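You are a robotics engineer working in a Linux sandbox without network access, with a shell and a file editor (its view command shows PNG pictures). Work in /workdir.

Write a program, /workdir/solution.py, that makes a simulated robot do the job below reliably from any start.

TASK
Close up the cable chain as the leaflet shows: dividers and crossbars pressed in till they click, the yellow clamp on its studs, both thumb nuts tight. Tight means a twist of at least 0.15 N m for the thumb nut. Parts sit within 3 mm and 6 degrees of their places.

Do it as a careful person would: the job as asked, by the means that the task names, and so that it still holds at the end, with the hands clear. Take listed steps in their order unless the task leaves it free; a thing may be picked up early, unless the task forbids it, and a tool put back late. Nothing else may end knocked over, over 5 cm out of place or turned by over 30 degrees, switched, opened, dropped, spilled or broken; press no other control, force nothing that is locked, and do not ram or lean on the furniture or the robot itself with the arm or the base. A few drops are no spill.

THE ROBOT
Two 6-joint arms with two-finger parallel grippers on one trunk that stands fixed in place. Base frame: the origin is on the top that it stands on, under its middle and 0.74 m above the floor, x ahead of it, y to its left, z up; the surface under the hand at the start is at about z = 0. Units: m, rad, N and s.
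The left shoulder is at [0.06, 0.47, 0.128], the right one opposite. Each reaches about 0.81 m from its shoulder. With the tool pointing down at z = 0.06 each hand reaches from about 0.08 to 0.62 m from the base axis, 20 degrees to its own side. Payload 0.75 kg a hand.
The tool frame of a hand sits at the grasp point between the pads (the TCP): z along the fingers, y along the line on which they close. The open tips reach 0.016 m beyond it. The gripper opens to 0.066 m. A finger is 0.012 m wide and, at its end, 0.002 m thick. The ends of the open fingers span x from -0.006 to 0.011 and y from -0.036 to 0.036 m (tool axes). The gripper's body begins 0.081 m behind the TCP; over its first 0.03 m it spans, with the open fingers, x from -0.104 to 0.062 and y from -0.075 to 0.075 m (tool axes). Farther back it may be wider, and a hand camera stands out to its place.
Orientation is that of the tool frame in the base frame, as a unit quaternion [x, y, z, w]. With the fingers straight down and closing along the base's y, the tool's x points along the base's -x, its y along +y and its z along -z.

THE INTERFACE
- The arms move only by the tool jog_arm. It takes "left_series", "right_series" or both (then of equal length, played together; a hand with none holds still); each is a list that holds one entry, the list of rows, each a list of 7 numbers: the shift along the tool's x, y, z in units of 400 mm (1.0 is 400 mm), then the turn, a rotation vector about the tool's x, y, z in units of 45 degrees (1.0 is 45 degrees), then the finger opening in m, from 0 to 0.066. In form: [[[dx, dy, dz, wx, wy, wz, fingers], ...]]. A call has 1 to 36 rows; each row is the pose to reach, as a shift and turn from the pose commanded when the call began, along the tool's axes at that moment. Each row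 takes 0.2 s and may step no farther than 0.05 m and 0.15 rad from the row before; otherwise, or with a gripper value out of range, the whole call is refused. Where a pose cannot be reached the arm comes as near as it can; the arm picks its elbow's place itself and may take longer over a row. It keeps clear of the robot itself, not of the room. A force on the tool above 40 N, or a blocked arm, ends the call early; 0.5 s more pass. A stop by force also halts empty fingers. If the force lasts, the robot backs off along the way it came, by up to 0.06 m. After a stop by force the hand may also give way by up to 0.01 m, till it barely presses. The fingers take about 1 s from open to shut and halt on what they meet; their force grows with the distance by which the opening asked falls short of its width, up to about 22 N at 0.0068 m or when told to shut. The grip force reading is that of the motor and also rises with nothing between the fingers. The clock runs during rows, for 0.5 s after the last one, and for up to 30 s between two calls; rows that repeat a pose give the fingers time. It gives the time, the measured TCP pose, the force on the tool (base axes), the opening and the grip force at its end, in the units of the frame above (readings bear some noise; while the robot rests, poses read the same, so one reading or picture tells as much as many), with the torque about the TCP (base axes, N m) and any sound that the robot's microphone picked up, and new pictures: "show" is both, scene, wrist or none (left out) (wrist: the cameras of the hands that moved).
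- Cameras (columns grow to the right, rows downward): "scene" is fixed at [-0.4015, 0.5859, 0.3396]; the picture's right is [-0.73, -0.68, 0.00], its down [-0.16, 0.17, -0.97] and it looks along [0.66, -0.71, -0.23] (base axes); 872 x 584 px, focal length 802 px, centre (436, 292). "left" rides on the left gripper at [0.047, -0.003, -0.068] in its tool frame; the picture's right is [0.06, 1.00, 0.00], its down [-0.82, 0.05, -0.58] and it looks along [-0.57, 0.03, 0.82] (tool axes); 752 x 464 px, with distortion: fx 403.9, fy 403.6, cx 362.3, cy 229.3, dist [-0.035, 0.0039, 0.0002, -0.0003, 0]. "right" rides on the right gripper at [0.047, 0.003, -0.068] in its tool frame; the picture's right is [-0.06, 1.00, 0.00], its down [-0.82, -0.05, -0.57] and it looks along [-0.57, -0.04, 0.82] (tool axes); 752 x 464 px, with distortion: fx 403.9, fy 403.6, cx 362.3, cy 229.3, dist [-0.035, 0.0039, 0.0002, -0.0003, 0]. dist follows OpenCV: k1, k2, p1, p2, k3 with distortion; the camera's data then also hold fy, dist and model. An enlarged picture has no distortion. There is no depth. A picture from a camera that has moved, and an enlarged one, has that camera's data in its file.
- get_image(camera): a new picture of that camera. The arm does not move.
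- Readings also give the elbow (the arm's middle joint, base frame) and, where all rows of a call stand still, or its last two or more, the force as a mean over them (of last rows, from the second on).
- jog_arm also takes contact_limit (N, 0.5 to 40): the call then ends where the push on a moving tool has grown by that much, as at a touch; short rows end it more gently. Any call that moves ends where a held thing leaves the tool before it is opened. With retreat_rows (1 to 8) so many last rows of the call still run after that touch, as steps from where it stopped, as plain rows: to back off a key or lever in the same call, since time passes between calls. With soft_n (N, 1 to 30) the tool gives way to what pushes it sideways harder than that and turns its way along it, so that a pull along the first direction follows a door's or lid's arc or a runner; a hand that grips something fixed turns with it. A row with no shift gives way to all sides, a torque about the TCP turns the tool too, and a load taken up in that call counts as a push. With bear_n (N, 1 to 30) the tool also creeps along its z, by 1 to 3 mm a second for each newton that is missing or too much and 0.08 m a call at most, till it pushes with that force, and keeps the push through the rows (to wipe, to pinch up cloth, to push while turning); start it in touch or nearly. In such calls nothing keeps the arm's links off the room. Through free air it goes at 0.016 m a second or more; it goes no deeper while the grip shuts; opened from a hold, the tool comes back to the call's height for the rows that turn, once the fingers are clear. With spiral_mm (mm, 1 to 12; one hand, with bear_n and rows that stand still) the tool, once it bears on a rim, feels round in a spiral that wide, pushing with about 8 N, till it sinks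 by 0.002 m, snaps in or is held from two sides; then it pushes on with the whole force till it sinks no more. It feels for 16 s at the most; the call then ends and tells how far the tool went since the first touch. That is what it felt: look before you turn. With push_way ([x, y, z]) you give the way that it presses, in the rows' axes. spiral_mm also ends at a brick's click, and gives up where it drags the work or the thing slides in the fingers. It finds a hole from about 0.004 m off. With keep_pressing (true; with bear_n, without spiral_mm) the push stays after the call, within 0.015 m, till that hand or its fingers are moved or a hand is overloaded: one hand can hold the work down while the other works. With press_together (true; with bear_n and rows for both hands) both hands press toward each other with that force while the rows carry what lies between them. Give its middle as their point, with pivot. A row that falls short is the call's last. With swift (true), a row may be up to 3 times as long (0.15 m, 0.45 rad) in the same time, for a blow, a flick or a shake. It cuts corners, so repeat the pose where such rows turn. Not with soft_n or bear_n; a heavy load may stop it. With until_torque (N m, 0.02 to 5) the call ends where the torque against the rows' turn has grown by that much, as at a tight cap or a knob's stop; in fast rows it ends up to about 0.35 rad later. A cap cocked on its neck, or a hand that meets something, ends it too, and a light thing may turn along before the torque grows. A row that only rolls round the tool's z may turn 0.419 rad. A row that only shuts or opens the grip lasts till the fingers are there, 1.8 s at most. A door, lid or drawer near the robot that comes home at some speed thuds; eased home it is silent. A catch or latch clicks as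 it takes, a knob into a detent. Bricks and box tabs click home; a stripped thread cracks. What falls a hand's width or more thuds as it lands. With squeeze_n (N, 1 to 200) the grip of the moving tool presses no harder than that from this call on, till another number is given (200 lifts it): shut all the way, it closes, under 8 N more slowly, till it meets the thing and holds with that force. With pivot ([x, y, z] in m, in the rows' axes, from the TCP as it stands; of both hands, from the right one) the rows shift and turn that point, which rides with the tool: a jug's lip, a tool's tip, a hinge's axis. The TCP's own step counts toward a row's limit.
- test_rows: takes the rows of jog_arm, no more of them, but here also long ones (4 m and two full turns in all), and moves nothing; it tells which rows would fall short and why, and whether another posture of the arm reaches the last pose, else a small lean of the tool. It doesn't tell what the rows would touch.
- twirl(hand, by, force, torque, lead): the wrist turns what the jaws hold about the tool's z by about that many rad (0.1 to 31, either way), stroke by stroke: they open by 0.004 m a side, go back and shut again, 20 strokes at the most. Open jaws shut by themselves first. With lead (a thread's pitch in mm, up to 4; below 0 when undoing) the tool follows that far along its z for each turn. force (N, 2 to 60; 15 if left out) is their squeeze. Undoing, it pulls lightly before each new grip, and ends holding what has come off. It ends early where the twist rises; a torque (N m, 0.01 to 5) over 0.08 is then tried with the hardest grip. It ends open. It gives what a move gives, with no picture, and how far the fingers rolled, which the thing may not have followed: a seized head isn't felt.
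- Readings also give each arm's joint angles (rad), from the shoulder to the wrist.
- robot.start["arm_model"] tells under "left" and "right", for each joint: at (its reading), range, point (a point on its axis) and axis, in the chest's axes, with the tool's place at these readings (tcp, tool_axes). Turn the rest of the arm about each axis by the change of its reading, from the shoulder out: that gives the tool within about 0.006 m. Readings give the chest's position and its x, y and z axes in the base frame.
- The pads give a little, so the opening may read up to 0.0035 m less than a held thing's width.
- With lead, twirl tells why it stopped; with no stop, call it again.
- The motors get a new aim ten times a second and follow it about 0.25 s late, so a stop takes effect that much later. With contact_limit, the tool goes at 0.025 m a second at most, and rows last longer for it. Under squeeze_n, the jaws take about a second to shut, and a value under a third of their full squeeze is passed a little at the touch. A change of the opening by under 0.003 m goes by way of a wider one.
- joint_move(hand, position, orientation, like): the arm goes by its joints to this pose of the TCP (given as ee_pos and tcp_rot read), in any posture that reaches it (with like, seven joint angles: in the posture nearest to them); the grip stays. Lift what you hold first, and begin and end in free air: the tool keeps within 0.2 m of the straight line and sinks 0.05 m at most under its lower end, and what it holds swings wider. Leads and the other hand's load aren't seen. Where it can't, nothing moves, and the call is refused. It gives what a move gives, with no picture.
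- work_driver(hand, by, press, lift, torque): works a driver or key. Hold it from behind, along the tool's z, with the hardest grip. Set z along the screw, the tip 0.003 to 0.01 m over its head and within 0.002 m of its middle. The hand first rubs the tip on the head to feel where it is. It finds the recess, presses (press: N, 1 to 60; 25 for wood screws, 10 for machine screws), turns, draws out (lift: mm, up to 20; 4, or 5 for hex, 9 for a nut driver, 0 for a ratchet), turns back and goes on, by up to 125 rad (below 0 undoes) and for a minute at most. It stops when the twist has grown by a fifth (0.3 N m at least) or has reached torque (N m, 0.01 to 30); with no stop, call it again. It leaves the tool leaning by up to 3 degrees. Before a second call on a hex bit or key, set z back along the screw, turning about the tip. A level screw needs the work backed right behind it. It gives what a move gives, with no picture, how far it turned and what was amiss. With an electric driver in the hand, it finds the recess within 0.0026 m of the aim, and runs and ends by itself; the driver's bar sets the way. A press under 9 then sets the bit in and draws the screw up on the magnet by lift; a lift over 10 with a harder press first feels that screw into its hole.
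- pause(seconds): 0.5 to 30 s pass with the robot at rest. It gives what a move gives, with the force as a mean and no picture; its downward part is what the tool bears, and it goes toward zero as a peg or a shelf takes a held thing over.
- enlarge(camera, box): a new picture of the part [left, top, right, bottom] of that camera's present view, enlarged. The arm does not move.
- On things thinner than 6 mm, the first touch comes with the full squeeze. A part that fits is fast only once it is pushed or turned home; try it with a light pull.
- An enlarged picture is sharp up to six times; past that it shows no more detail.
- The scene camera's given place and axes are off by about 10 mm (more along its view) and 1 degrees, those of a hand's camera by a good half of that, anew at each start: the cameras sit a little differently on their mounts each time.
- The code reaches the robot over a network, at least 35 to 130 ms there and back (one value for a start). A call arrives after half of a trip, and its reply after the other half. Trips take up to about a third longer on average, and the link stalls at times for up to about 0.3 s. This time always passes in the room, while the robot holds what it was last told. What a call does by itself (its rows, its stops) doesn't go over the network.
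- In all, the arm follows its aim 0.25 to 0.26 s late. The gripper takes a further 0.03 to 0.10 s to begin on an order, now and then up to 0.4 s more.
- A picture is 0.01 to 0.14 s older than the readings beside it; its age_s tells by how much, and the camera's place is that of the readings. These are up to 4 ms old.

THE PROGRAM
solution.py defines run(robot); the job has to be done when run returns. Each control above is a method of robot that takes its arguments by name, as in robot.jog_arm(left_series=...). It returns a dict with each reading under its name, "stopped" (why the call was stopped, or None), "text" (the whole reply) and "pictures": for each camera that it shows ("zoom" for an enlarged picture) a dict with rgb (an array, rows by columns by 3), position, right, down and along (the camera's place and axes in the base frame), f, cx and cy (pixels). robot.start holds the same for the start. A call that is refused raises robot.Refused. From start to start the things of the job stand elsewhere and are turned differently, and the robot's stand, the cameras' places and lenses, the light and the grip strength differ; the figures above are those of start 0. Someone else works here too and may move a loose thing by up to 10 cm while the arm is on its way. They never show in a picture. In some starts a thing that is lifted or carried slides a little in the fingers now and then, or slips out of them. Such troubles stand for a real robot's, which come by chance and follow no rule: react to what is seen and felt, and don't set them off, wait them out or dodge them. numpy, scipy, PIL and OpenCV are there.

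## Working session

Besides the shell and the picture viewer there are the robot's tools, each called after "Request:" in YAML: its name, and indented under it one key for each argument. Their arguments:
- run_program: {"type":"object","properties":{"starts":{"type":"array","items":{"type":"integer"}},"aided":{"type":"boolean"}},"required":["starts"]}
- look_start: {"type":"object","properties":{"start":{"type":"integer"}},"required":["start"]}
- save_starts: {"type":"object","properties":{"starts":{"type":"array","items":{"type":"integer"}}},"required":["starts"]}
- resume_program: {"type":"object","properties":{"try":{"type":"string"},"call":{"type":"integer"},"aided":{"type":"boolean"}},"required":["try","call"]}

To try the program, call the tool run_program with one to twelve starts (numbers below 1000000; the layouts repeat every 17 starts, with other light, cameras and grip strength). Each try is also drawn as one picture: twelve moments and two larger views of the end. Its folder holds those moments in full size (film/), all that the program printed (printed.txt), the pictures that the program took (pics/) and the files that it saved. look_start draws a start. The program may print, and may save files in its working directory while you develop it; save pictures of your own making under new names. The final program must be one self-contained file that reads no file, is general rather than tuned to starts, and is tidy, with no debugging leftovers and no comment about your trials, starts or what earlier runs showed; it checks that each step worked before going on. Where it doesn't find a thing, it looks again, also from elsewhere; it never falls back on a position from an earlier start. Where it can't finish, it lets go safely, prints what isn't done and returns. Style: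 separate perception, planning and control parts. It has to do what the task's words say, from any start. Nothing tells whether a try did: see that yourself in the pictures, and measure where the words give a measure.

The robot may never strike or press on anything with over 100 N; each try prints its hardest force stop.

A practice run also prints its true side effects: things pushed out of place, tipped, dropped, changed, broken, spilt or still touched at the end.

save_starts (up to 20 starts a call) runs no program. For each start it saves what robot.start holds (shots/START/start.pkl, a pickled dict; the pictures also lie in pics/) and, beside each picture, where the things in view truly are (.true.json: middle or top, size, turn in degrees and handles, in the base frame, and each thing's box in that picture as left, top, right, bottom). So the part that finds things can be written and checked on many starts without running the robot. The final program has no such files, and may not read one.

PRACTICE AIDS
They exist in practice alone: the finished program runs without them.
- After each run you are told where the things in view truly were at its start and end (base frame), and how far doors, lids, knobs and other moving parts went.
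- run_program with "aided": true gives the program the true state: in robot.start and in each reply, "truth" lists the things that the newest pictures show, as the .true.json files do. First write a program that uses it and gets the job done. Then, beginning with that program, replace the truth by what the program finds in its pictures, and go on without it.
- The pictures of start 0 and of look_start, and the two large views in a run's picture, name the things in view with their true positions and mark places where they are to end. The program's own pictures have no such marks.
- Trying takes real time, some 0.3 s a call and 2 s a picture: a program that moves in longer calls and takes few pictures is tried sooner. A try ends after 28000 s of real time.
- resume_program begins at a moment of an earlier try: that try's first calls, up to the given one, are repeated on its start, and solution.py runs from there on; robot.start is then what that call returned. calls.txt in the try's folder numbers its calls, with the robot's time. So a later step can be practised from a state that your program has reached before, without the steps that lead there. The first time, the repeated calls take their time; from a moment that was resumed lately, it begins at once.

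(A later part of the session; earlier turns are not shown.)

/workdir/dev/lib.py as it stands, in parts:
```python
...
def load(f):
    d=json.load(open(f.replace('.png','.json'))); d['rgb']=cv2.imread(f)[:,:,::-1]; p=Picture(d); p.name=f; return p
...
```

```bash
cd /workdir/dev; cat src/i_skill.py src/j_job.py
```

```text
# ======================================================================================
# Control: what one arm can do
# ======================================================================================

NUDGES = np.array([(0, 0), (0, 0), (0.9, 0), (-0.9, 0), (0, 0.9), (0, -0.9)]) * MM
SLIPS = [np.eye(4), shift(x=0.005), shift(x=-0.005), shift(z=0.005), turn(y=10), turn(y=-10)]
GRIP_SLACK = np.r_[2.5 * MM, 0.8 * MM, 2 * MM, np.radians([1.0, 3.0, 1.0])]
PRESS_FORCES = (6, 10, 14, 18, 22, 27)
TIGHT, TIGHT_ENOUGH = 0.30, 0.22
THREAD_PITCH = 1 * MM
LOWEST_TIPS = 0.042    # turning any lower, the fingers would meet the chain's end bracket


class Worker:
    """An arm with its camera. `load` is the part that it holds, `grip` that part's pose in the hand."""

    def __init__(self, arm, bench, planner):
        self.arm, self.eye, self.bench, self.planner = arm, Eye(arm), bench, planner
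        self.load, self.grip = None, np.eye(4)

    def travel(self, hand):
        self.arm.move(*self.planner.route(self.arm, hand))

    def rise(self, height, step=0.03):
        self.arm.move(self.planner.drawn_in(self.arm, shift(z=height) @ self.arm.hand), step=step)

    def look(self):
        """A new view, which also refreshes the calibration where it shows the station."""
        view = self.eye.shoot()
        self.bench.sight(view, [(self.load.kind.model, view.hand @ self.grip)] if self.load else [])
        return view

    def feels(self, kind):
        """Whether the shut fingers stand as far apart as such a part is wide."""
        return max(kind.width - 4 * MM, 1.2 * MM) < self.arm.gap < kind.width + 2 * MM

    def approach(self, plan):
        """Look at a part from above. Tells whether it lies as the plan took it to."""
        part, before = plan.part, plan.part.placed
        self.arm.opening = part.kind.width + 2 * plan.margin
        part.failed_holds.append(plan.grasp)
        self.travel(self.planner.viewpoint(self.arm, shift(z=0.07) @ plan.grasp, 0.025))
        part.failed_holds.pop()
        self.bench.find_again(self.look(), part, (24, 12, 5, 3))
        return part.kind.alike(before, part.placed, 6 * MM, 8)

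    def pick(self, plan):
        """Take a part that the hand has approached."""
        arm, part, kind = self.arm, plan.part, plan.part.kind
        span = part.placed[2, 3] + kind.model.high[2] - carry(plan.grasp, FINGERTIP)[2]
        part.failed_holds.append(plan.grasp)
        arm.move(shift(z=span + 0.012) @ plan.grasp, step=0.03)
        self.bench.find_again(self.look(), part, (14, 6, 3))
        if plan.margin < 4 * MM:
            arm.move(shift(z=span + 4 * MM) @ plan.grasp, step=0.03)
            tips = shift(*FINGERTIP)
            arm.aim(tips, shift(z=span) @ plan.grasp @ tips, 0.012)
            arm.sink((arm.hand - plan.grasp)[2, 3], 2)
        else:
            arm.move(shift(z=1 * MM) @ plan.grasp, step=0.015)
        if (arm.hand - plan.grasp)[2, 3] > 2 * MM:
            arm.sink((arm.hand - plan.grasp)[2, 3])
        arm.relax()
        if apart(arm.hand, plan.grasp)[0] > 6 * MM:
            raise Mishap(f'the fingers do not get around the {kind.name}')
        sideways, _, deep, _, pitch, _ = twist_of(
            inverse(arm.hand) @ part.placed @ plan.turned @ inverse(plan.grip))
        arm.grip(0.0)
        if not self.feels(kind):
            raise Mishap(f'missed the {kind.name}')
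        self.bench.loose.remove(part)
        self.load, self.grip = part, pose((sideways, 0, deep), (0, pitch, 0)) @ plan.grip
        part.failed_holds, part.stuck = [], False
        self.rise(0.02, step=0.012)

    def check_grip(self):
        """Measure in a new view how the load lies in the fingers."""
        kind, view = self.load.kind, self.look()
        if not self.feels(kind):
            raise Mishap(f'lost the {kind.name}')
        slack = np.kron(np.eye(2), np.abs(self.grip[:3, :3].T)) @ GRIP_SLACK
        slack[5] = kind.slack[5] if kind is NUTS else slack[5]
        tips = inverse(self.grip) @ shift(*FINGERTIP)
        fit = self.bench.fit(view, Part(kind, view.hand @ self.grip),
                             [tips @ slip @ inverse(tips) for slip in SLIPS], (36, 18, 8, 3), slack,
                             least=0.42)
        if fit is None:
            raise Mishap(f'cannot see the {kind.name} in the fingers')
        self.grip = inverse(view.hand) @ fit.placed

    def height_over(self, goal):
        return (self.arm.hand @ self.grip - goal)[2, 3]

    def holding_at(self, goal, height):
        """The hand's pose that holds the load at a height over a goal."""
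        return shift(z=height) @ goal @ inverse(self.grip)

    def insert(self, goal):
        """Bring the load over its seat and lower it until it has gone in."""
        arm, kind = self.arm, self.load.kind
        foot = shift(z=kind.model.low[2])
        self.travel(self.holding_at(goal, kind.touch + 0.025))
        self.check_grip()
        for nudge in NUDGES:
            arm.move(self.holding_at(goal, kind.touch + 5 * MM), step=0.03)
            self.check_grip()
            if self.height_over(goal) < kind.touch + 1 * MM:
                self.rise(kind.touch + 4 * MM - self.height_over(goal))
            arm.aim(self.grip @ foot, shift(*nudge, kind.touch) @ goal @ foot, kind.radius)
            arm.sink(self.height_over(goal) - kind.touch + 3 * MM)
            arm.sink(np.clip(self.height_over(goal) - kind.engaged + 2 * MM, 0, 3 * MM), 3)
            if self.height_over(goal) < kind.engaged:
                return
        raise Mishap(f'the {kind.name} does not go in')

    def withdraw(self, part):
        """Lift the fingers clear of a part."""
        top = carry(part.placed, part.kind.model.corners)[:, 2].max()
        self.rise(max(top + 8 * MM - self.arm.fingertips[2], 0.01), step=0.012)

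    def release(self):
        """Let go of the load, which is a loose part from then on, and return it."""
        part, self.load = self.load, None
        part.placed = self.arm.hand @ self.grip
        self.bench.loose.append(part)
        self.arm.relax()
        self.arm.grip(self.planner.release_opening(self.arm.hand, part))
        self.withdraw(part)
        return part

    def lay_down(self, goal):
        """Put the load on the rack."""
        if self.load.kind is DIVIDERS:
            self.insert(goal)
        else:
            self.travel(self.holding_at(goal, 0.02))
            self.check_grip()
            self.arm.move(self.holding_at(goal, 3 * MM), step=0.02)
        self.arm.sink(self.height_over(goal), 1)
        self.release()

    def press(self, forces=PRESS_FORCES):
        """Press down ever harder until something clicks."""
        clicks = self.arm.clicks
        for force in forces:
            if self.arm.clicks <= clicks:
                self.arm.sink(1 * MM, force)

    def touch(self, hand):
        """Bring the shut fingertips down to a pose, where they meet something."""
        arm, over = self.arm, shift(z=8 * MM) @ hand
        arm.opening = 0.0
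        if apart(arm.hand, over)[0] < 0.06 and arm.fingertips[2] > carry(over, FINGERTIP)[2]:
            arm.move(over, step=0.02)
        else:
            self.travel(over)
        arm.grip(0.0)
        tips = shift(*FINGERTIP)
        arm.aim(tips, hand @ tips, 0.005, tolerance=1.2 * MM)
        arm.sink((arm.hand - hand)[2, 3])

    def press_on(self, hand, part):
        """Press on a part with the shut fingertips at a pose."""
        clicks = self.arm.clicks
        self.touch(hand)
        if self.arm.clicks == clicks:
            self.press(PRESS_FORCES if part.kind in CLICKING else (4,))
        self.withdraw(part)

    def inspect(self, part):
        """Step back from a part just worked on, and see where it is."""
        arm = self.arm
        raised = shift(z=max(WALL_TOP * MM + 0.02 - arm.fingertips[2], 0.005)) @ arm.hand
        back = 0.035 if part.kind is CROSSBARS and arm.gap < MM else 0.006
        arm.opening = max(arm.opening, 0.04)
        arm.move(self.planner.drawn_in(arm, raised),
                 self.planner.viewpoint(arm, shift(z=0.008) @ raised, back), step=0.025)
        self.bench.find_again(self.look(), part, (16, 6, 3))

    def centre(self, start, height):
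        """Bring the open fingers back around a nut at a height where they have strayed."""
        arm, tips = self.arm, shift(z=FINGERTIP[2])
        height = max(height + 1.5 * MM, LOWEST_TIPS + 2.5 * MM)
        hand = shift(z=height - (start @ tips)[2, 3]) @ start
        for _ in range(3):
            miss = (arm.hand @ tips - hand @ tips)[:3, 3]
            if np.linalg.norm(miss[:2]) < 2 * MM and LOWEST_TIPS - height < miss[2] < 2.5 * MM:
                return
            if miss[2] < 2 * MM:
                arm.move(shift(z=3.5 * MM) @ hand, step=0.02)
            arm.aim(tips, hand @ tips, 0.003, tolerance=0.7 * MM)
            arm.sink((arm.hand - hand)[2, 3])

    def tighten(self):
        """Turn on in small steps while the twist grows. Tells whether the nut is tight."""
        arm, twists = self.arm, []
        while len(twists) < 9 and max(twists, default=0) < TIGHT:
            arm.must_play([arm.command + 0.08 * WRIST_ROLL] * 4)
            twists.append(arm.twist)
        return max(twists) > TIGHT_ENOUGH

    def screw(self, nut, start, stroke):
        """Run a nut down its stud stroke by stroke, from the hand's pose `start`, and tighten it."""
        arm, wide = self.arm, NUTS.width + 2 * RELEASE_MARGINS[0]
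        arm.opening = wide
        self.travel(shift(z=0.03) @ start)
        self.bench.find_again(self.look(), nut, (16, 6, 3))
        arm.move(shift(z=8 * MM) @ start, step=0.02)
        turned, stiff = 0.0, False
        while turned < 70:
            self.centre(start, nut.placed[2, 3] - THREAD_PITCH * turned / (2 * np.pi))
            first = arm.joints[5]
            arm.grip(0.0)
            if not self.feels(NUTS):
                raise Mishap('the nut is not between the fingers')
            tight = stiff and self.tighten()
            stiff = not stiff and not arm.roll(stroke, pace=0.3, until_torque=0.15)
            if stiff or tight:
                arm.relax()
            arm.grip(wide)
            if tight:
                return self.withdraw(nut)
            turned += max(arm.joints[5] - first, 1.0)
            if not arm.roll(first - arm.joints[5]):
                raise Mishap('the fingers catch on something beside the nut')
        raise Mishap('the nut does not get tight')


# ======================================================================================
# The job
# ======================================================================================

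# Fingertip places (mm), headings and leans of the left hand in the base frame, mirrored for the
# right one: where it looks at the bench from, and where it waits.
OUTLOOKS = [(330, 270, 250, 90, 20), (380, 330, 250, -20, 15), (170, 100, 230, 0, 20),
            (310, 340, 250, -90, 20), (220, 230, 250, -135, 20), (340, 130, 190, -180, 15)]
PARKING = (300, 420, 220, -45, 0)
SEARCH_GRID = [(x * MM, y * MM, 0.0) for x in (90, 230, 370, 510) for y in range(-520, 521, 130)]
BEHIND_CHAIN = np.array([0.085, -0.08, 0.0])
SEARCH_STOPS = 80
TRIES = 8


class Job:
    """Surveys the bench and then fills the seats in the leaflet's order."""

    def __init__(self, robot):
        start = robot.start
        self.calibration = Calibration({
            side: Kinematics(start['arm_model'][side], start['chest position']) for side in SIDES})
        self.bench = Bench(self.calibration)
        self.arms = [Arm(robot, side, self.calibration) for side in SIDES]
        self.planner = Planner(self.bench, self.arms)
        self.workers = {arm: Worker(arm, self.bench, self.planner) for arm in self.arms}
        self.busy, self.clicks_before = None, 0
        self.open_seats = {kind: list(seats) for kind, seats in SEATS.items()}

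    def mirrored(self, arm, x, y, z, yaw, lean):
        side = 1 if arm.side == 'left' else -1
        return inverse(self.calibration.station) @ downward(x * MM, side * y * MM, z * MM, side * yaw, lean)

    def park(self):
        if self.busy:
            self.busy.travel(self.mirrored(self.busy.arm, *PARKING))
            self.busy = None

    def use(self, arm):
        """The arm's worker, once the other arm is out of the way."""
        if self.busy is not self.workers[arm]:
            self.park()
            self.busy = self.workers[arm]
        return self.busy

    def tour(self, arm):
        """Look around with one hand until its camera and the station are known."""
        eye, views = self.workers[arm].eye, []
        for offset in ((0, 0, 0, 0, 0), (-30, -30, -20, 15, -10), (-50, 20, 10, -20, -5)):
            for outlook in OUTLOOKS:
                arm.move(self.mirrored(arm, *np.add(outlook, offset)))
                views.append(eye.shoot())
            arm.move(self.mirrored(arm, *PARKING))
            if eye.find_mount(views[-6::3]) and self.bench.find_station(views[-6:]):
                return views
        raise Mishap('the cable chain was not found')

    def survey(self):
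        left, right = self.arms
        left.anchor()
        right.anchor()
        right.move(self.mirrored(right, *PARKING))
        views = self.tour(left) + self.tour(right)
        self.bench.find_leaflet(views)
        for kind in SEATS:
            self.bench.discover(views, kind)

    def search(self, kind, stops):
        """Look for a missing part from place to place, beginning where it was lost."""
        near = self.bench.last_lost.get(kind, BEHIND_CHAIN) * (1, 1, 0)
        grid = sorted(carry(inverse(self.calibration.station), SEARCH_GRID),
                      key=lambda point: np.linalg.norm(point - near))
        missing = self.bench.missing(kind)
        self.bench.unsought.discard(kind)
        for point, yaw in list(itertools.product([near, *grid], (180, 45)))[:stops]:
            if lookout := self.planner.lookout(point, yaw):
                worker = self.use(lookout[0])
                worker.arm.opening = WIDE_OPEN
                worker.travel(lookout[1])
                self.bench.discover([worker.look()], kind, LEVELS)
                if self.bench.missing(kind) < missing:
                    return

    def take_stock(self, kind):
        """Look for a part that has just gone missing, and everywhere if no other one is left."""
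        if not self.bench.of(kind):
            self.search(kind, SEARCH_STOPS)
        elif kind in self.bench.unsought and self.bench.missing(kind) > 0:
            self.search(kind, 4)
        if not self.bench.of(kind):
            raise Mishap(f'a {kind.name} was not found')

    def fetch(self, plan_for, kind):
        """Take up a part as planned, planning anew as long as it is not where it was seen."""
        for _ in range(6):
            plan = plan_for()
            if plan is None:
                raise Mishap(f'no {kind.name} can be taken')
            worker = self.use(plan.arm)
            if worker.approach(plan):
                worker.pick(plan)
                return worker, plan
        raise Mishap(f'the {kind.name} keeps moving')

    def candidates(self, kind):
        """The loose parts to choose from: one that lies in the chain has to be taken first."""
        parts = self.bench.of(kind)
        return [part for part in parts if abs(part.placed[0, 3]) < 0.06
                and -0.25 < part.placed[1, 3] < 0.2] or parts

    def deliver(self, kind, seat):
        """Bring a part into the mouth of a seat, by way of the rack if need be."""
        for _ in range(4):
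            worker, plan = self.fetch(lambda: self.planner.delivery(self.candidates(kind), seat), kind)
            if plan.final:
                worker.insert(plan.goal)
                if kind is DIVIDERS and not self.has_clicked():
                    worker.press()
                part = worker.release()
                if kind is CLAMPS:
                    part.placed = seat
                if kind is not NUTS and not self.has_clicked():
                    worker.inspect(part)
                return part
            worker.lay_down(plan.goal)
        raise Mishap(f'the {kind.name} cannot be brought to its place')

    def clicks(self):
        return sum(arm.clicks for arm in self.arms)

    def has_clicked(self):
        """Whether a part has snapped in, and stayed in, since the work on this seat began."""
        return self.clicks() > self.clicks_before

    @staticmethod
    def in_mouth(part, seat):
        """Whether a part needs nothing more than to be pressed or screwed home."""
        lowered = shift(z=-np.clip((part.placed - seat)[2, 3], 0, part.kind.engaged)) @ part.placed
        return not part.stuck and part.kind.alike(lowered, seat, 3 * MM, 8)

    def is_home(self, part, seat):
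        if part.kind in CLICKING:
            return self.has_clicked()
        return part.kind.alike(part.placed, seat, 2.5 * MM, 4)

    def press_home(self, part, seat):
        """Press on a part in the mouth of its seat, in the middle and then toward its ends."""
        kind = part.kind
        for along in (0.0, 0.7, -0.7):
            if self.is_home(part, seat):
                return
            if not self.in_mouth(part, seat):
                raise Mishap(f'the {kind.name} is not in its place')
            point = carry(seat, (0, along * kind.radius * (kind is not DIVIDERS), kind.model.high[2]))
            point[2] += max(0.0, (part.placed - seat)[2, 3])
            yaw = heading(seat) + kind.holds[0][3]
            if touching := self.planner.touching(point, (yaw, yaw + 180), self.arms, [part]):
                worker = self.use(touching[0])
                worker.press_on(touching[1], part)
                if not self.has_clicked():
                    worker.inspect(part)
        if not self.is_home(part, seat):
            part.stuck = True
            raise Mishap(f'the {kind.name} does not go home')

    def screw_home(self, nut, seat):
        arm, start, stroke = self.planner.strokes(seat[:3, 3] + (0, 0, 4 * MM))
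        worker = self.use(arm)
        worker.screw(nut, start, stroke)
        nut.placed = seat
        worker.inspect(nut)
        if not self.is_home(nut, seat):
            raise Mishap('the nut is not down on the clamp')

    def fit_part(self, kind, seat):
        """Put one part in its seat and make it fast."""
        self.take_stock(kind)
        begun = [part for part in self.bench.of(kind) if self.in_mouth(part, seat)]
        part = begun[0] if begun else self.deliver(kind, seat)
        (self.screw_home if kind is NUTS else self.press_home)(part, seat)
        part.placed = seat
        self.bench.loose.remove(part)
        self.bench.fitted.append(part)

    def recover(self):
        """After a mishap: put down what is still held, open the fingers and lift the hand."""
        worker = self.busy
        if worker is None:
            return
        arm, part = worker.arm, worker.load
        if part and worker.feels(part.kind):
            try:
                for spot in self.planner.spots(part.kind):
                    goal = self.planner.putting(arm, worker.grip, part.kind, spot)[1]
                    if goal is not None:
                        return worker.lay_down(goal)
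            except Mishap as mishap:
                print(mishap)
        if worker.load:
            self.bench.lose(part, arm.fingertips)
            worker.load = None
        arm.anchor()
        arm.grip(min(max(arm.opening, arm.gap + 2 * RELEASE_MARGINS[-1]), WIDE_OPEN))
        if arm.fingertips[2] < TRAVEL_HEIGHT - 5 * MM:
            worker.rise(TRAVEL_HEIGHT - arm.fingertips[2])

    def fill(self, kind, seat):
        """Fill one seat, trying again after mishaps. Tells whether that succeeded."""
        self.clicks_before = self.clicks()
        for _ in range(TRIES):
            try:
                self.fit_part(kind, seat)
                return True
            except Mishap as mishap:
                print(mishap)
            try:
                self.recover()
            except Mishap as mishap:
                print(mishap)
        return False

    def work(self):
        self.survey()
        for kind, seats in self.open_seats.items():
            seats[:] = [seat for seat in seats if not self.fill(kind, seat)]
            if seats:
                break

    def report(self):
        undone = [f'{len(seats)} {kind.name}(s)' for kind, seats in self.open_seats.items() if seats]
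        print('Not fitted: ' + ', '.join(undone) + '.' if undone else 'The cable chain is closed up.')


def run(robot):
    job = Job(robot)
    try:
        job.work()
        job.park()
    except Mishap as mishap:
        print(mishap)
    job.report()
```

```bash
cd /workdir/dev; cat spy.py m1.py e11.py tc.sh ev.py lg.py lags.py ed.py build.py; ls ../runs | tail; cat lay.py
```

```text
import pickle, time, traceback
np.set_printoptions(precision=1,suppress=True,linewidth=220)
def tw(t): v=twist_of(t); return np.r_[v[:3]*1000,np.degrees(v[3:])]
def extra(r):
    return ' | '.join(l for l in r['text'].split('\n') if not l.startswith(('left_','right_','stopped','chest','time_s','left joints','right joints')))
TRACE=open('trace.txt','w'); SPY=None; LIMIT=1400
def say(*a):
    print('[%d %.0fs p%d]'%(len(SPY.log),SPY.last['time_s'],SPY.pics),*a,file=TRACE,flush=True)
class Spy:
    def __init__(s,r):
        global SPY; SPY=s; s._r=r; s.start=r.start; s.Refused=r.Refused; s.log=[]; s.last=r.start; s.pics=0
    def __getattr__(s,name):
        def call(**kw):
            if s.last['time_s']>LIMIT: raise TimeoutError
            r=getattr(s._r,name)(**kw); s.last=r if 'time_s' in r else s.last; s.pics+=len(r.get('pictures',{}))
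            s.log.append((name,kw,{**{k:v for k,v in r.items() if k!='pictures'},'shown':list(r.get('pictures',{}))}))
            if name not in('get_image','test_rows') and (r['stopped'] or 'heard' in r['text'] or 'reach' in r['text']): say('   !',(r['stopped'] or '')[:90],extra(r)[:160] if not r['stopped'] else r.get('heard'))
            return r
        return call
    def save(s): pickle.dump(s.log,open('log.pkl','wb'))
def hook(cls,name,after=None,before=None):
    f=getattr(cls,name)
    def g(self,*a,**k):
        if before: before(self,*a,**k)
        r=f(self,*a,**k)
        if after: after(self,r,*a,**k)
        return r
    setattr(cls,name,g)
KINDS=list(SEATS); SNAPS=[]; JOB=None
def state(job):
    c=job.calibration; b=job.bench; P=lambda L:[(KINDS.index(p.kind),p.placed,p.failed_holds) for p in L]
    return dict(cal=(c.state.copy(),c.doubt.copy(),c.first_guess,dict(c.last_joints)),loose=P(b.loose),fitted=P(b.fitted),leaflet=b.leaflet,
        arms=[dict(opening=a.opening,bias=a.bias.copy(),command=a.command,joints=a.joints,gap=a.gap,clicks=a.clicks) for a in job.arms],
        workers=[(w.eye.mount,w.load and KINDS.index(w.load.kind),w.grip) for w in job.workers.values()],busy=job.busy and job.arms.index(job.busy.arm),
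        call=len(SPY.log),pic=SPY.pics)
def restore(job,st):
    c=job.calibration; b=job.bench; c.state,c.doubt,c.first_guess,c.last_joints=pickle.loads(pickle.dumps(st['cal']))
    def P(L):
        out=[]
        for k,pl,f in L: out.append(Part(KINDS[k],pl)); out[-1].failed_holds=list(f)
        return out
    b.loose,b.fitted,b.leaflet=P(st['loose']),P(st['fitted']),st['leaflet']
    for a,d in zip(job.arms,st['arms']): a.__dict__.update(pickle.loads(pickle.dumps(d)))
    for w,(m,l,g) in zip(job.workers.values(),st['workers']): w.eye.mount,w.grip=m,g; w.load=None if l is None else Part(KINDS[l],np.eye(4))
    job.busy=None if st['busy'] is None else job.workers[job.arms[st['busy']]]
    for k,seats in job.open_seats.items(): seats[:]=[s for s in seats if not any(p.kind is k and np.allclose(p.placed[:3,3],s[:3,3],atol=.004) for p in b.fitted)]
def keep(job): global JOB; JOB=job
hook(Job,'__init__',lambda j,r,*a: keep(j))
hook(Eye,'shoot',lambda e,r: SNAPS.append(dict(state(JOB),side=e.arm.side,tag='pic')))
def _fit_part(j,kind,seat): SNAPS.append(dict(state(j),tag='part')); say('=====',kind.name,seat[:3,3]*1000)
hook(Job,'fit_part',before=_fit_part)
hook(Job,'survey',lambda j,r: say('survey',tw(j.calibration.station),[j.bench.missing(k) for k in KINDS],'leaflet',None if j.bench.leaflet is None else tw(j.bench.leaflet),*['\n    %s %s'%(p.kind.name,tw(p.placed)) for p in j.bench.loose if p.kind is not DIVIDERS]))
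def _learn(b,view,fit):
    if fit.count: say('    sight %.2f %d'%(fit.support,fit.count),tw(inverse(fit.placed)@view.hand)[:3]-tw(view.hand)[:3])
hook(Bench,'_learn',before=_learn)
hook(Bench,'fit',lambda b,r,view,part,*a,**k: b.calibration.last_joints and JOB.busy and say('    fit',part.kind.name,*(('%.2f %d'%(r.support,r.count),'at',r.placed[:3,3]*1000,'change',tw(inverse(part.placed)@r.placed)) if r else ('NONE at',part.placed[:3,3]*1000))))
hook(Worker,'approach',before=lambda w,p: say(' approach',w.arm.side,'cost %.1f margin %.0f final %s'%(p.cost,p.margin*1000,p.final),'part',p.part.placed[:3,3]*1000,'yaw %.0f>%.0f lean %.0f'%(heading(p.grasp@DOWN),heading(p.goal@inverse(p.grip)@DOWN),np.degrees(np.arcsin((p.goal@inverse(p.grip))[2,0])))))
hook(Worker,'pick',lambda w,r,p: say(' picked gap %.1f'%(w.arm.gap*1000),tw(w.grip@inverse(p.grip))))
GOAL=None
def _ins(w,goal): global GOAL; GOAL=goal
hook(Worker,'insert',before=_ins); hook(Worker,'lay_down',before=_ins)
def _rel(a):
    w=JOB.workers[a]
    return ('load',np.r_[(a.hand@w.grip-GOAL)[:3,3]*1000,np.degrees(rotvec_of(a.hand@w.grip@inverse(GOAL)))]) if w.load and GOAL is not None else ('tips',a.fingertips*1000)
N0=0
def _aim0(a,*x,**k): global N0; N0=len(SPY.log)
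hook(Arm,'aim',lambda a,r,held,goal,radius,**k: say('    aim %d calls'%(len(SPY.log)-N0),a.landing(held,goal,radius)[0]*1000),_aim0)
hook(Arm,'sink',lambda a,r,depth,force=0: say('    sink %.1f %dN'%(depth*1000,force),*_rel(a),'F',np.array(a.reply[a.side+'_wrist_force'])))
hook(Arm,'roll',lambda a,r,angle,**k: angle>0 and say('    roll',r,'j %.2f twist %.2f gap %.1f'%(a.joints[5],a.twist,a.gap*1000),carry(a.hand,(0,0,.016))*1000))
hook(Worker,'tighten',lambda w,r: say('  tighten',r,'twist %.2f'%w.arm.twist))
for _n in ('release','lay_down','press_on','inspect','screw'): hook(Worker,_n,before=lambda w,*a,_n=_n: say(' ',_n))
hook(Job,'recover',before=lambda j: say(' RECOVER')); hook(Job,'search',before=lambda j,k,n: say(' SEARCH',k.name,j.bench.last_lost.get(k,BEHIND_CHAIN)*1000))
_mi=Mishap.__init__
def _mishap(s,*a): _mi(s,*a); say(' MISHAP',*a)
Mishap.__init__=_mishap
_run=run
def run(robot):
    robot=Spy(robot); t=time.process_time()
    try: (globals().get('go') or _run)(robot)
    except Exception as e: say(traceback.format_exc()); print('CRASH',repr(e))
    finally:
        robot.save(); pickle.dump(SNAPS,open('snaps.pkl','wb')); print('calls',len(robot.log),'pics',robot.pics,'cpu %.0f'%(time.process_time()-t))
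hook(Arm,'move',lambda a,r,*h,**k: say('    move',a.side[0],'off',(a.hand-h[-1])[:3,3]*1000,'bias',(a.bias*1000).round()))
hook(Arm,'meets_itself',lambda a,r,h: r and say('    self-collision',h[:3,3]*1000))
TRIES=4
SEARCH_STOPS=12
def go(robot):
    job=Job(robot); arm=job.arms[0]; arm.anchor(); arm.move(downward(.25,.3,.12,-45,0))
    rng=np.random.default_rng(1); out=[]
    for k in range(700):
        r=rng.uniform(.11,.22); a=np.radians(rng.uniform(-100,10)); z=rng.choice([.004,.012,.06,.1]); yaw=rng.uniform(-180,180); lean=rng.choice([0,0,-10,10,-20,20,-35,35])
        hand=downward(.06+r*np.cos(a),.47+r*np.sin(a),z,yaw,lean); q=arm.posture(hand)
        if q is None: continue
        T0=arm.kinematics.forward(arm.command)[0]; rows=[]
        for c in (arm.command+(q-arm.command)*s for s in (.33,.66,1)):
            t=twist_of(inverse(T0)@arm.kinematics.forward(c)[0]); rows.append([*(t[:3]/.4).tolist(),*(t[3:]/(np.pi/4)).tolist(),.034])
        try: rep=robot._r.test_rows(left_series=[rows])
        except robot.Refused as e: print('refused',e); continue
        out.append((hand,q,rep['text']))
        if len(out)<4: print(rep.keys(),rep['text'][:500])
    pickle.dump(out,open('tests.pkl','wb'))
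#!/bin/bash
awk -F'[][ ]' -v a=$2 -v b=$3 '$2>=a && $2<=b' /workdir/runs/$1/trace.txt | grep -v "${4:-sight}" | tr -s ' ' | cut -c1-150
import glob,sys,re
for d in sorted(glob.glob('/workdir/runs/'+sys.argv[1]+'*/')):
    L=open(d+'trace.txt').read().split('\n'); n=int(d[:-1].split('start')[-1]); cur=''; out=[]; ts=[]
    for l in L:
        if '=====' in l:
            k=l.split('===== ')[1][:3]
            if k!=cur[:3]: ts.append(k+'@'+l.split()[1])
            cur=k+l.split('[')[-1][:-1].replace(' ','')
        if re.search('MISHAP|SEARCH|pop|thud|crack|left the tool|force on|reach|Error|blocked',l): out.append('    '+cur[:14]+' '+re.sub(' +',' ',l)[:150])
        if 'survey' in l: ts.append('missing'+l.split('] [')[1].split(']')[0] if '] [' in l else '')
    print(d.split('/')[-2],'L%d'%(n%17),*ts,'end',[l for l in L if l.startswith('[')][-1].split()[1],open(d+'printed.txt').read().strip().split('\n')[-2][:60]); 
    for o in out[:int(sys.argv[2]) if len(sys.argv)>2 else 8]: print(o)
import pickle,sys,glob,numpy as np
np.set_printoptions(precision=1,suppress=True,linewidth=200)
L=pickle.load(open(glob.glob('/workdir/runs/'+sys.argv[1]+'*')[0]+'/log.pkl','rb'))
for k in range(int(sys.argv[2]),int(sys.argv[3])+1):
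    n,kw,r=L[k-1]
    if n!='jog_arm': print(k,n); continue
    h='left' if 'left_series' in kw else 'right'; rows=np.array(kw[h+'_series'][0])*[400,400,400,45,45,45,1000]
    print(k,h[0],len(rows),rows[-1],'pos',np.array(r[h+'_ee_pos'])*1000,'F',r[h+'_wrist_force'],'gap',r[h+'_finger_gap'],'q',np.round(r[h+'_joint angles'],2).tolist(),r['stopped'] or '',[l for l in r['text'].split('\n') if not l.startswith(('left','right','chest','time'))])
from lay import *
def chain(name):
    d=glob.glob('/workdir/runs/'+name+'*')[0]; n=int(d.split('start')[-1]); L=pickle.load(open(d+'/log.pkl','rb'))
    st=pickle.load(open(f'/workdir/shots/{n%17}/start.pkl','rb'))
    K={s:Kinematics(st['arm_model'][s],st['chest position']) for s in SIDES}
    cmd={}; q={}; out=[]
    for k,(name,kw,r) in enumerate(L,1):
        if name not in('jog_arm','joint_move'): continue
        s=kw['hand'] if name=='joint_move' else 'left' if 'left_series' in kw else 'right'
        ang=np.array(r[s+'_joint angles'])[MOVING_JOINTS]
        if name=='joint_move':
            cmd[s]=K[s].solve(pose(kw['position'],Rotation.from_quat(kw['orientation']).as_rotvec()),ang); q[s]=ang; continue
        T=K[s].forward(cmd[s])[0]; path=[cmd[s]]
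        for row in kw[s+'_series'][0]: path.append(K[s].solve(T@pose(np.array(row[:3])*.4,np.array(row[3:6])*np.pi/4),path[-1]))
        cmd[s]=ang.copy() if r['stopped'] else path[-1]
        out.append(dict(k=k,s=s,path=np.array(path),q0=q[s],q=ang,stopped=r['stopped'],F=r[s+'_wrist_force'],pos=r[s+'_ee_pos'],lever=-K[s].forward(ang)[1][2],n=n)); q[s]=ang
    return out
if __name__=='__main__':
    np.set_printoptions(precision=0,suppress=True,linewidth=220)
    for o in chain(sys.argv[1]):
        if int(sys.argv[2])<=o['k']<=int(sys.argv[3]):
            p=o['path']; print(o['k'],o['s'][0],len(p)-1,'moved',(o['q']-o['q0'])*1000,'last cmd',(p[-1]-p[-5:][0])*1000,'lag',(p[-1]-o['q'])*1000,'z %.1f'%(o['pos'][2]*1000),np.array(o['F']))
def sub(f,*pairs):
    f='/workdir/dev/src/'+f; s=open(f).read()
    for a,b in zip(pairs[::2],pairs[1::2]):
        assert s.count(a)==1,(f,a,s.count(a)); s=s.replace(a,b)
    open(f,'w').write(s)
import glob,sys,os
D=os.path.dirname(os.path.abspath(__file__))
text=''.join(open(f).read() for f in sorted(glob.glob(D+'/src/*.py')))
for f in sys.argv[1:]: text+='\n\n'+open(D+'/'+f).read()
open(D+'/../solution.py','w').write(text.rstrip()+'\n')
compile(text,'solution.py','exec'); print('built',len(text.splitlines()))
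035_start163
035_start165
035_start166
035_start167
035_start169
036_start16
037_start173
037_start178
037_start179
037_start186
from lib import *
KN={'hose clamp':CLAMPS,'hose divider':DIVIDERS,'crossbar':CROSSBARS,'thumb nut':NUTS}
def alltruth(n):
    T={}
    for f in glob.glob(f'/workdir/shots/{n}/pics/*.true.json'):
        for t in json.load(open(f))['things']: T[t['name'],tuple(t['centre'])]=t
    return list(T.values())
def layout(n):
    truth=alltruth(n%17)
    d=np.array([t['centre'] for t in truth if 'divider' in t['name']]); W=shift(d[0,0]+.15,d[:,1].mean())
    return W,truth
if __name__=='__main__':
  for n in range(17):
    W,truth=layout(n); s='%d (%d,%d) '%(n,*(W[:2,3]*1000).round())
    for x in truth:
        if 'divider' in x['name']: continue
        P=inverse(W)@shift(*x['centre'])@turn(z=x['yaw'])
        if 'leaf' in x['name']: P=P@turn(z=90)@shift(x=-.0965)
        s+=' %s(%d,%d,%d|%d%s)'%({'hose clamp':'C','crossbar':'B','thumb nut':'N'}.get(x['name'],'L'),*(P[:3,3]*1000).round(),round(heading(P)),'' if not x['tilt'] else ' t%d'%x['tilt'])
    print(s)
```

```bash
cd /workdir/dev; ./tc.sh 037_start178 425 540 | cut -c1-200 | head -120
```

```text
[425 624s p77] move l off [-0.9 -0.3 0.1] bias [ 1. -3. 10. -0. -8. 0.]
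[426 625s p77] sink 3.2 1N load [-1.3 -0.4 0.9 0. 0.3 0.1] F [-1. 1.5 2.8]
[426 625s p77] release
[429 628s p77] move l off [-0.2 -0.1 -0.3] bias [ 1. -4. 11. -0. -9. 0.]
[430 633s p77] move l off [ 0. -1.5 -0.9] bias [-1. -4. 10. -0. -8. -4.]
[430 633s p77] approach right cost 0.2 margin 6 final True part [-151.3 -88.4 19.9] yaw 45>105 lean 0
[431 637s p77] move r off [-6.8 -3.3 7.2] bias [ 5. 8. 2. -2. 4. 12.]
[432 637s p78] fit thumb nut 0.98 115 at [-151.1 -89. 18.5] change [ 0.1 -0.6 -1.4 0.1 -0.4 -1.6]
[433 638s p78] move r off [-5.8 -1.7 5.6] bias [ 1. 8. -11. -2. 11. 12.]
[434 638s p79] fit thumb nut 0.93 168 at [-151.3 -89.1 19. ] change [-0.2 -0. 0.5 -0.2 0.2 -0.1]
[435 640s p79] move r off [-1.3 1.8 10.6] bias [ -1. 8. -11. -2. 12. 12.]
[436 641s p79] sink 11.6 0N tips [-154.2 -90.1 26.2] F [-2.4 -4.1 0.8]
[437 642s p79] MISHAP the fingers do not get around the thumb nut
[437 642s p79] RECOVER
[440 645s p79] move r off [-0.1 -1. -2.6] bias [ -1. 7. -12. -2. 12. 12.]
[440 645s p79] ===== thumb nut [ 58. -215. 42.]
[440 645s p79] approach right cost 0.3 margin 6 final True part [-151.3 -89.1 19. ] yaw 58>105 lean 0
[441 647s p79] move r off [ 1.3 -0.2 -3.6] bias [-1. 7. -6. -1. 6. 9.]
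[442 647s p80] fit thumb nut 0.98 126 at [-151.2 -88.9 18.5] change [ 0.1 0.1 -0.5 0.1 0.2 -0.3]
[443 649s p80] move r off [-0.4 -0.6 -2.2] bias [-1. 5. -5. -1. 5. 4.]
[444 649s p81] fit thumb nut 0.90 159 at [-151.3 -88.9 19. ] change [-0.1 0.1 0.4 0. 0. 0.7]
[445 650s p81] move r off [-0. -0.5 -1.1] bias [-1. 3. -2. -1. 1. 0.]
[448 653s p81] move r off [ 0.4 -0.4 -2.6] bias [-1. 1. -2. -1. 1. 0.]
[448 653s p81] picked gap 22.3 [-0.1 0. -0.4 -0. -0.5 -0. ]
[449 656s p81] move r off [1.2 0.8 9. ] bias [-1. 1. -2. -1. 1. -1.]
[450 656s p82] fit thumb nut 0.89 154 at [ 58.8 -215. 90.7] change [ 0.1 0.7 0.9 0.2 -0.4 0.1]
[451 658s p82] move r off [ 0.7 -0.9 0.5] bias [-1. 2. -4. -1. 2. -1.]
[452 658s p83] fit thumb nut 0.88 149 at [ 58.6 -215.8 61.6] change [ 0. -0. -0. -0.1 0. 0.1]
[456 662s p83] aim 4 calls [0.4 0.3 0. ]
[457 663s p83] sink 14.0 0N load [ 1.5 1.2 12. -0.4 -0. 0.3] F [-0.5 1. 3.4]
[458 664s p83] sink 3.0 3N load [ 1.5 1.1 11.8 -0.5 -0. 0.3] F [-12.9 -11.7 5.6]
[459 665s p83] move r off [-0.1 1.6 0. ] bias [-0. 2. -2. -1. -1. -1.]
[460 665s p84] fit thumb nut 0.88 157 at [ 57.8 -213.4 61.1] change [ 0. 0. -0. 0. -0.1 -0.2]
[463 668s p84] aim 3 calls [-0.1 0.3 -0. ]
[464 669s p84] sink 8.4 0N load [ 0.4 0.6 13.1 -0.1 0.2 -0.3] F [3.2 2.7 3.5]
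[465 670s p84] sink 3.0 3N load [ 0.2 0.1 6.3 -0.5 0.6 -0.3] F [-6. -5.3 1.1]
[465 670s p84] release
[468 673s p84] move r off [0.6 0.9 0.3] bias [-1. 2. 1. -1. -3. -1.]
[468 673s p84] screw
[469 677s p84] move r off [ 0.2 -0.7 -0.7] bias [-1. 2. 0. -1. -3. -1.]
[470 677s p85] fit thumb nut 0.93 153 at [ 58. -215. 47.8] change [-0.1 0.1 -0.5 -0.5 -0.5 0. ]
[471 678s p85] move r off [-1.6 -1. -5.3] bias [-1. 2. -5. -1. 1. -1.]
[473 685s p85] roll True j 2.30 twist 0.03 gap 23.0 [ 58.4 -217.5 47.1]
[476 690s p85] move r off [1.3 0.4 0.1] bias [-1. 2. -5. -1. 1. -1.]
[477 690s p85] aim 1 calls [ 0.7 -0.1 -0. ]
[478 692s p85] sink 4.8 0N tips [ 61.9 -215.3 48.7] F [-7.5 -6.1 0.7]
[480 696s p85] roll True j 2.30 twist 0.03 gap 22.7 [ 58.4 -214.3 46.8]
[484 706s p85] roll True j 2.31 twist 0.04 gap 22.7 [ 58.3 -214.1 46.3]
[488 715s p85] roll True j 2.33 twist 0.08 gap 22.3 [ 58.5 -213.4 45.5]
[492 724s p85] roll True j 2.34 twist 0.00 gap 22.3 [ 58.2 -214.3 43.2]
[496 734s p85] roll True j 2.36 twist 0.02 gap 22.3 [ 58.5 -214.4 43.6]
[500 743s p85] roll True j 2.38 twist 0.05 gap 22.3 [ 58.5 -214.1 42.3]
[504 752s p85] roll True j 2.39 twist 0.04 gap 22.3 [ 58.4 -212.5 41.5]
[507 758s p85] move r off [ 1.2 -0.1 -0.4] bias [-1. 2. -6. -1. 2. -2.]
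[509 760s p85] aim 2 calls [ 0.6 0.3 -0. ]
[510 761s p85] sink 2.5 0N tips [ 61.1 -214.7 45.2] F [-4. -3.5 1.1]
[512 763s p85] ! stopped in row 3 (right hand): the torque grew by the amount asked; the commanded pose is None
[512 763s p85] roll False j -1.87 twist -0.24 gap 22.3 [ 58.8 -215.2 44.1]
[517 768s p85] aim 2 calls [0.4 0.1 0.1]
[518 769s p85] sink 15.7 0N tips [ 63.1 -212.6 58.8] F [-9. -8.4 -1.3]
[521 772s p85] aim 3 calls [-0. -0.2 0.3]
[522 773s p85] sink 25.1 0N tips [ 62.1 -213.9 57.9] F [-7.6 -5.9 0.1]
[522 773s p85] aim 0 calls [ 0.3 -0.3 0.4]
[523 774s p85] sink 13.4 0N tips [ 62.4 -213.4 57.2] F [-12.1 -11.6 -2.4]
[524 775s p85] MISHAP the nut is not between the fingers
[524 775s p85] RECOVER
[527 778s p85] move r off [ 0.2 -0.7 -5.4] bias [-0. 2. -9. -1. 6. -2.]
[527 778s p85] ===== thumb nut [ 58. -215. 42.]
[527 778s p85] screw
[528 780s p85] move r off [0.2 0.6 0.5] bias [-0. 1. -8. -1. 6. -1.]
[529 780s p86] fit thumb nut 0.83 136 at [ 58. -215. 41.8] change [ 0. 0. -6. -0.1 0.1 14.8]
[530 782s p86] move r off [-0.4 0.2 0.4] bias [ -0. 1. -11. -1. 9. -1.]
[532 784s p86] aim 2 calls [-0.6 0.1 0. ]
[533 785s p86] sink 10.4 0N tips [ 60.1 -215.1 45.9] F [-5.6 -5.1 0.6]
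[535 787s p86] ! stopped in row 2 (right hand): the torque grew by the amount asked; the commanded pose is None
[535 787s p86] roll False j -2.32 twist -0.29 gap 22.3 [ 57.8 -215. 44.5]
```

```bash
cd /workdir/dev; python3 lg.py 037_start178 508 524 | cut -c1-330; python3 lags.py 037_start178 508 524; python3 - <<'E'
import pickle
L=pickle.load(open('/workdir/runs/037_start178/log.pkl','rb'))
print(L[511][2]['text'])
E
```

```text
508 r 2 [ 1.   0.8 10.2 -0.7 -0.5  0.3 41.3] pos [464.5 -94.4  64.5] F [6.9, 5.1, 1.4] gap 0.0414 q [0.74, 0.8, 0.0, 0.87, 0.04, 1.49, -2.4]  []
509 r 2 [-0.7  0.4 -0.1 -0.1 -0.1 -0.1 41.3] pos [464.1 -94.4  63.9] F [10.6, 8.3, 1.7] gap 0.0414 q [0.74, 0.8, 0.0, 0.87, 0.04, 1.48, -2.4]  []
510 r 2 [ 0.4  1.9 15.1 -0.9 -0.9  0.1 41.3] pos [463.8 -94.5  62.1] F [-4.0, -3.5, 1.1] gap 0.0414 q [0.74, 0.8, 0.0, 0.87, 0.04, 1.48, -2.4]  []
511 r 1 [0. 0. 0. 0. 0. 0. 0.] pos [463.9 -94.7  61.3] F [-9.5, -8.0, 0.5] gap 0.0223 q [0.74, 0.8, 0.0, 0.87, 0.04, 1.48, -2.4]  []
512 r 16 [  0.1   0.1  -0.   -0.1  -0.  -90.    0. ] pos [464.3 -94.6  61.1] F [-1.8, -1.7, 1.6] gap 0.0223 q [0.74, 0.81, 0.0, 0.87, 0.04, 1.49, -1.86] stopped in row 3 (right hand): the torque grew by the amount asked; the commanded pose is now the measured one ['stopped in row 3 (right hand): the torque grew by the amount ask
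513 r 1 [  0.7  -3.1 -18.3   1.9   0.6  -0.2   0. ] pos [464.3 -94.5  61.2] F [-11.6, -10.5, -18.0] gap 0.0223 q [0.74, 0.81, 0.0, 0.87, 0.04, 1.49, -1.87]  []
514 r 1 [ 0.   0.   0.   0.   0.   0.  41.3] pos [465.7 -93.3  65.7] F [-3.0, -1.6, -4.8] gap 0.0414 q [0.74, 0.81, 0.0, 0.85, 0.04, 1.5, -1.89]  []
515 r 2 [  0.    0.1  -0.   -0.   -0.  -29.1  41.3] pos [466.4 -93.1  66.3] F [10.3, 8.8, -0.2] gap 0.0414 q [0.74, 0.81, 0.0, 0.85, 0.04, 1.49, -2.39]  []
516 r 2 [-1.3 -0.9 -5.3 -0.2 -0.1 -1.1 41.3] pos [465.3 -94.1  72.7] F [-0.6, -1.1, -4.1] gap 0.0414 q [0.74, 0.8, 0.0, 0.85, 0.04, 1.51, -2.41]  []
517 r 2 [-0.1 -0.5 -6.3  0.4  0.4 -1.2 41.3] pos [465.  -93.5  77. ] F [-2.0, -3.1, -4.3] gap 0.0414 q [0.74, 0.79, 0.0, 0.84, 0.04, 1.52, -2.43]  []
518 r 2 [ 0.   2.4 23.4 -1.5 -1.8 -1.  41.3] pos [465.8 -92.7  75.6] F [-9.0, -8.4, -1.3] gap 0.0414 q [0.74, 0.8, 0.0, 0.84, 0.04, 1.51, -2.45]  []
519 r 2 [  0.1  -1.5 -26.4   1.5   1.9  -1.4  41.3] pos [465.8 -93.1  77.6] F [5.5, 5.0, -2.5] gap 0.0414 q [0.74, 0.79, 0.0, 0.84, 0.04, 1.52, -2.47]  []
520 r 2 [ 0.   0.3 -2.   0.1  0.1 -1.  41.3] pos [465.7 -92.9  82.4] F [10.1, 8.7, -0.2] gap 0.0414 q [0.74, 0.78, 0.0, 0.84, 0.04, 1.52, -2.49]  []
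521 r 2 [-0.3 -0.3 -4.8  0.2  0.4 -1.  41.3] pos [465.  -93.5  86.3] F [-2.0, -2.6, -4.4] gap 0.0414 q [0.74, 0.78, 0.0, 0.84, 0.04, 1.52, -2.5]  []
522 r 2 [-2.   2.9 33.2 -2.1 -2.7 -0.8 41.3] pos [464.9 -94.   74.8] F [-7.6, -5.9, 0.1] gap 0.0414 q [0.74, 0.8, 0.0, 0.83, 0.04, 1.52, -2.52]  []
523 r 2 [ 0.6 -0.1 -0.2  0.   0.  -0.9 41.3] pos [465.2 -93.6  74.1] F [-12.1, -11.6, -2.4] gap 0.0414 q [0.74, 0.8, 0.0, 0.83, 0.04, 1.52, -2.54]  []
524 r 1 [0. 0. 0. 0. 0. 0. 0.] pos [465.3 -93.5  73.6] F [-10.4, -8.8, -0.4] gap 0.0 q [0.74, 0.8, 0.0, 0.83, 0.03, 1.52, -2.54]  []
508 r 2 moved [ 2. -2.  0.  0. -2. -1.] last cmd [-1. 22. -7. -3.  0.  5.] lag [  1. -25. -11.  -0.   2.  -1.] z 64.5 [7. 5. 1.]
509 r 2 moved [ 0.  0.  3.  0. -3.  0.] last cmd [ 0. -0.  1. -0.  3. -1.] lag [  1. -26. -13.  -0.   9.  -2.] z 63.9 [11.  8.  2.]
510 r 2 moved [0. 4. 0. 0. 0. 0.] last cmd [-2. 26.  3. -0. -7. -1.] lag [ -1.  -4. -10.  -0.   2.  -3.] z 62.1 [-4. -4.  1.]
511 r 1 moved [0. 2. 0. 0. 1. 0.] last cmd [0. 0. 0. 0. 0. 0.] lag [ -1.  -6. -10.  -0.   1.  -3.] z 61.3 [-10.  -8.   0.]
512 r 16 moved [  0.   3.  -5.   0.   4. 532.] last cmd [  -0.   -0.    0.   -0.   -0. 1178.] lag [  -1.   -9.   -6.   -0.   -3. 4178.] z 61.1 [-2. -2.  2.]
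513 r 1 moved [ 0.  0. -2.  0.  2. -7.] last cmd [ -1. -27. -12.  -1.   3.  -2.] lag [ -1. -27. -10.  -1.   1.   5.] z 61.2 [-12. -10. -18.]
514 r 1 moved [  0.   0. -15.   0.   6. -17.] last cmd [0. 0. 0. 0. 0. 0.] lag [ -1. -27.   5.  -1.  -5.  22.] z 65.7 [-3. -2. -5.]
515 r 2 moved [   0.    0.    0.   -1.   -3. -501.] last cmd [  -0.    0.   -0.    0.    0. -508.] lag [ -1. -27.   5.   0.  -2.  15.] z 66.3 [10.  9. -0.]
516 r 2 moved [  0. -10.  -2.   0.  14. -20.] last cmd [  3.  -1. -16.  -1.  20. -16.] lag [  2. -17.  -9.  -1.   4.  20.] z 72.7 [-1. -1. -4.]
517 r 2 moved [  0.  -6.  -5.   0.   7. -22.] last cmd [  0. -10.  -3.  -0.   4. -20.] lag [  3. -21.  -7.  -1.   0.  22.] z 77.0 [-2. -3. -4.]
518 r 2 moved [  2.   6.  -5.   0.  -2. -21.] last cmd [ -2.  45.  -5.   1.   0. -22.] lag [-2. 18. -7.  0.  3. 21.] z 75.6 [-9. -8. -1.]
519 r 2 moved [  0.  -4.   0.   0.   2. -18.] last cmd [  0. -45.  -5.  -1.   8. -22.] lag [ -1. -23. -12.  -1.   9.  17.] z 77.6 [ 6.  5. -2.]
520 r 2 moved [  0.  -9.   0.  -2.   0. -17.] last cmd [ -0.  -4.   1.  -0.   1. -17.] lag [ -1. -18. -12.   1.  10.  17.] z 82.4 [10.  9. -0.]
521 r 2 moved [  0.  -7.  -2.   0.   9. -16.] last cmd [  1.  -9.   1.  -1.   1. -17.] lag [ -1. -20.  -9.  -0.   2.  16.] z 86.3 [-2. -3. -4.]
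522 r 2 moved [  0.  23.  -4.   0.   1. -14.] last cmd [  0.  61.  -2.  -1.   1. -16.] lag [-0. 18. -7. -1.  2. 14.] z 74.8 [-8. -6.  0.]
523 r 2 moved [  0.   4.  -1.   0.  -1. -19.] last cmd [ -0.   2.  -4.   0.   1. -15.] lag [ -1.  16. -10.  -1.   4.  18.] z 74.1 [-12. -12.  -2.]
524 r 1 moved [ 0.  0. -2. -2.  0.  0.] last cmd [0. 0. 0. 0. 0. 0.] lag [-1. 16. -8.  1.  4. 18.] z 73.6 [-10.  -9.  -0.]
time_s: 763.4
left_ee_pos: [0.2942, 0.4109, 0.2409]
left_tcp_rot: [0.35, 0.936, -0.035, 0.0]
left_wrist_force: [0.5, 0.0, 0.6]
left_moment: [-0.02, -0.02, 0.02]
left_finger_gap: 0.041
left_finger_force: 0.0
left_joint angles: [0.19, -0.38, 0.0, 1.913, 0.07, 1.621, -0.522]
left_elbow: [0.0051, 0.4812, 0.4289]
right_ee_pos: [0.4643, -0.0946, 0.0611]
right_tcp_rot: [0.963, -0.269, -0.023, 0.0]
right_wrist_force: [-1.8, -1.7, 1.6]
right_moment: [0.13, -0.17, -0.25]
right_finger_gap: 0.0223
right_finger_force: 28.1
right_joint angles: [0.735, 0.808, 0.0, 0.869, 0.038, 1.489, -1.864]
right_elbow: [0.2509, -0.2969, 0.292]
right joints allow a turn about the tool's z of: [4.887, -1.047]
chest position: [0.0, 0.0, 0.128]
chest axes: [[1.0, 0.0, 0.0], [0.0, 1.0, 0.0], [0.0, 0.0, 1.0]]
stopped in row 3 (right hand): the torque grew by the amount asked; the commanded pose is now the measured one
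```

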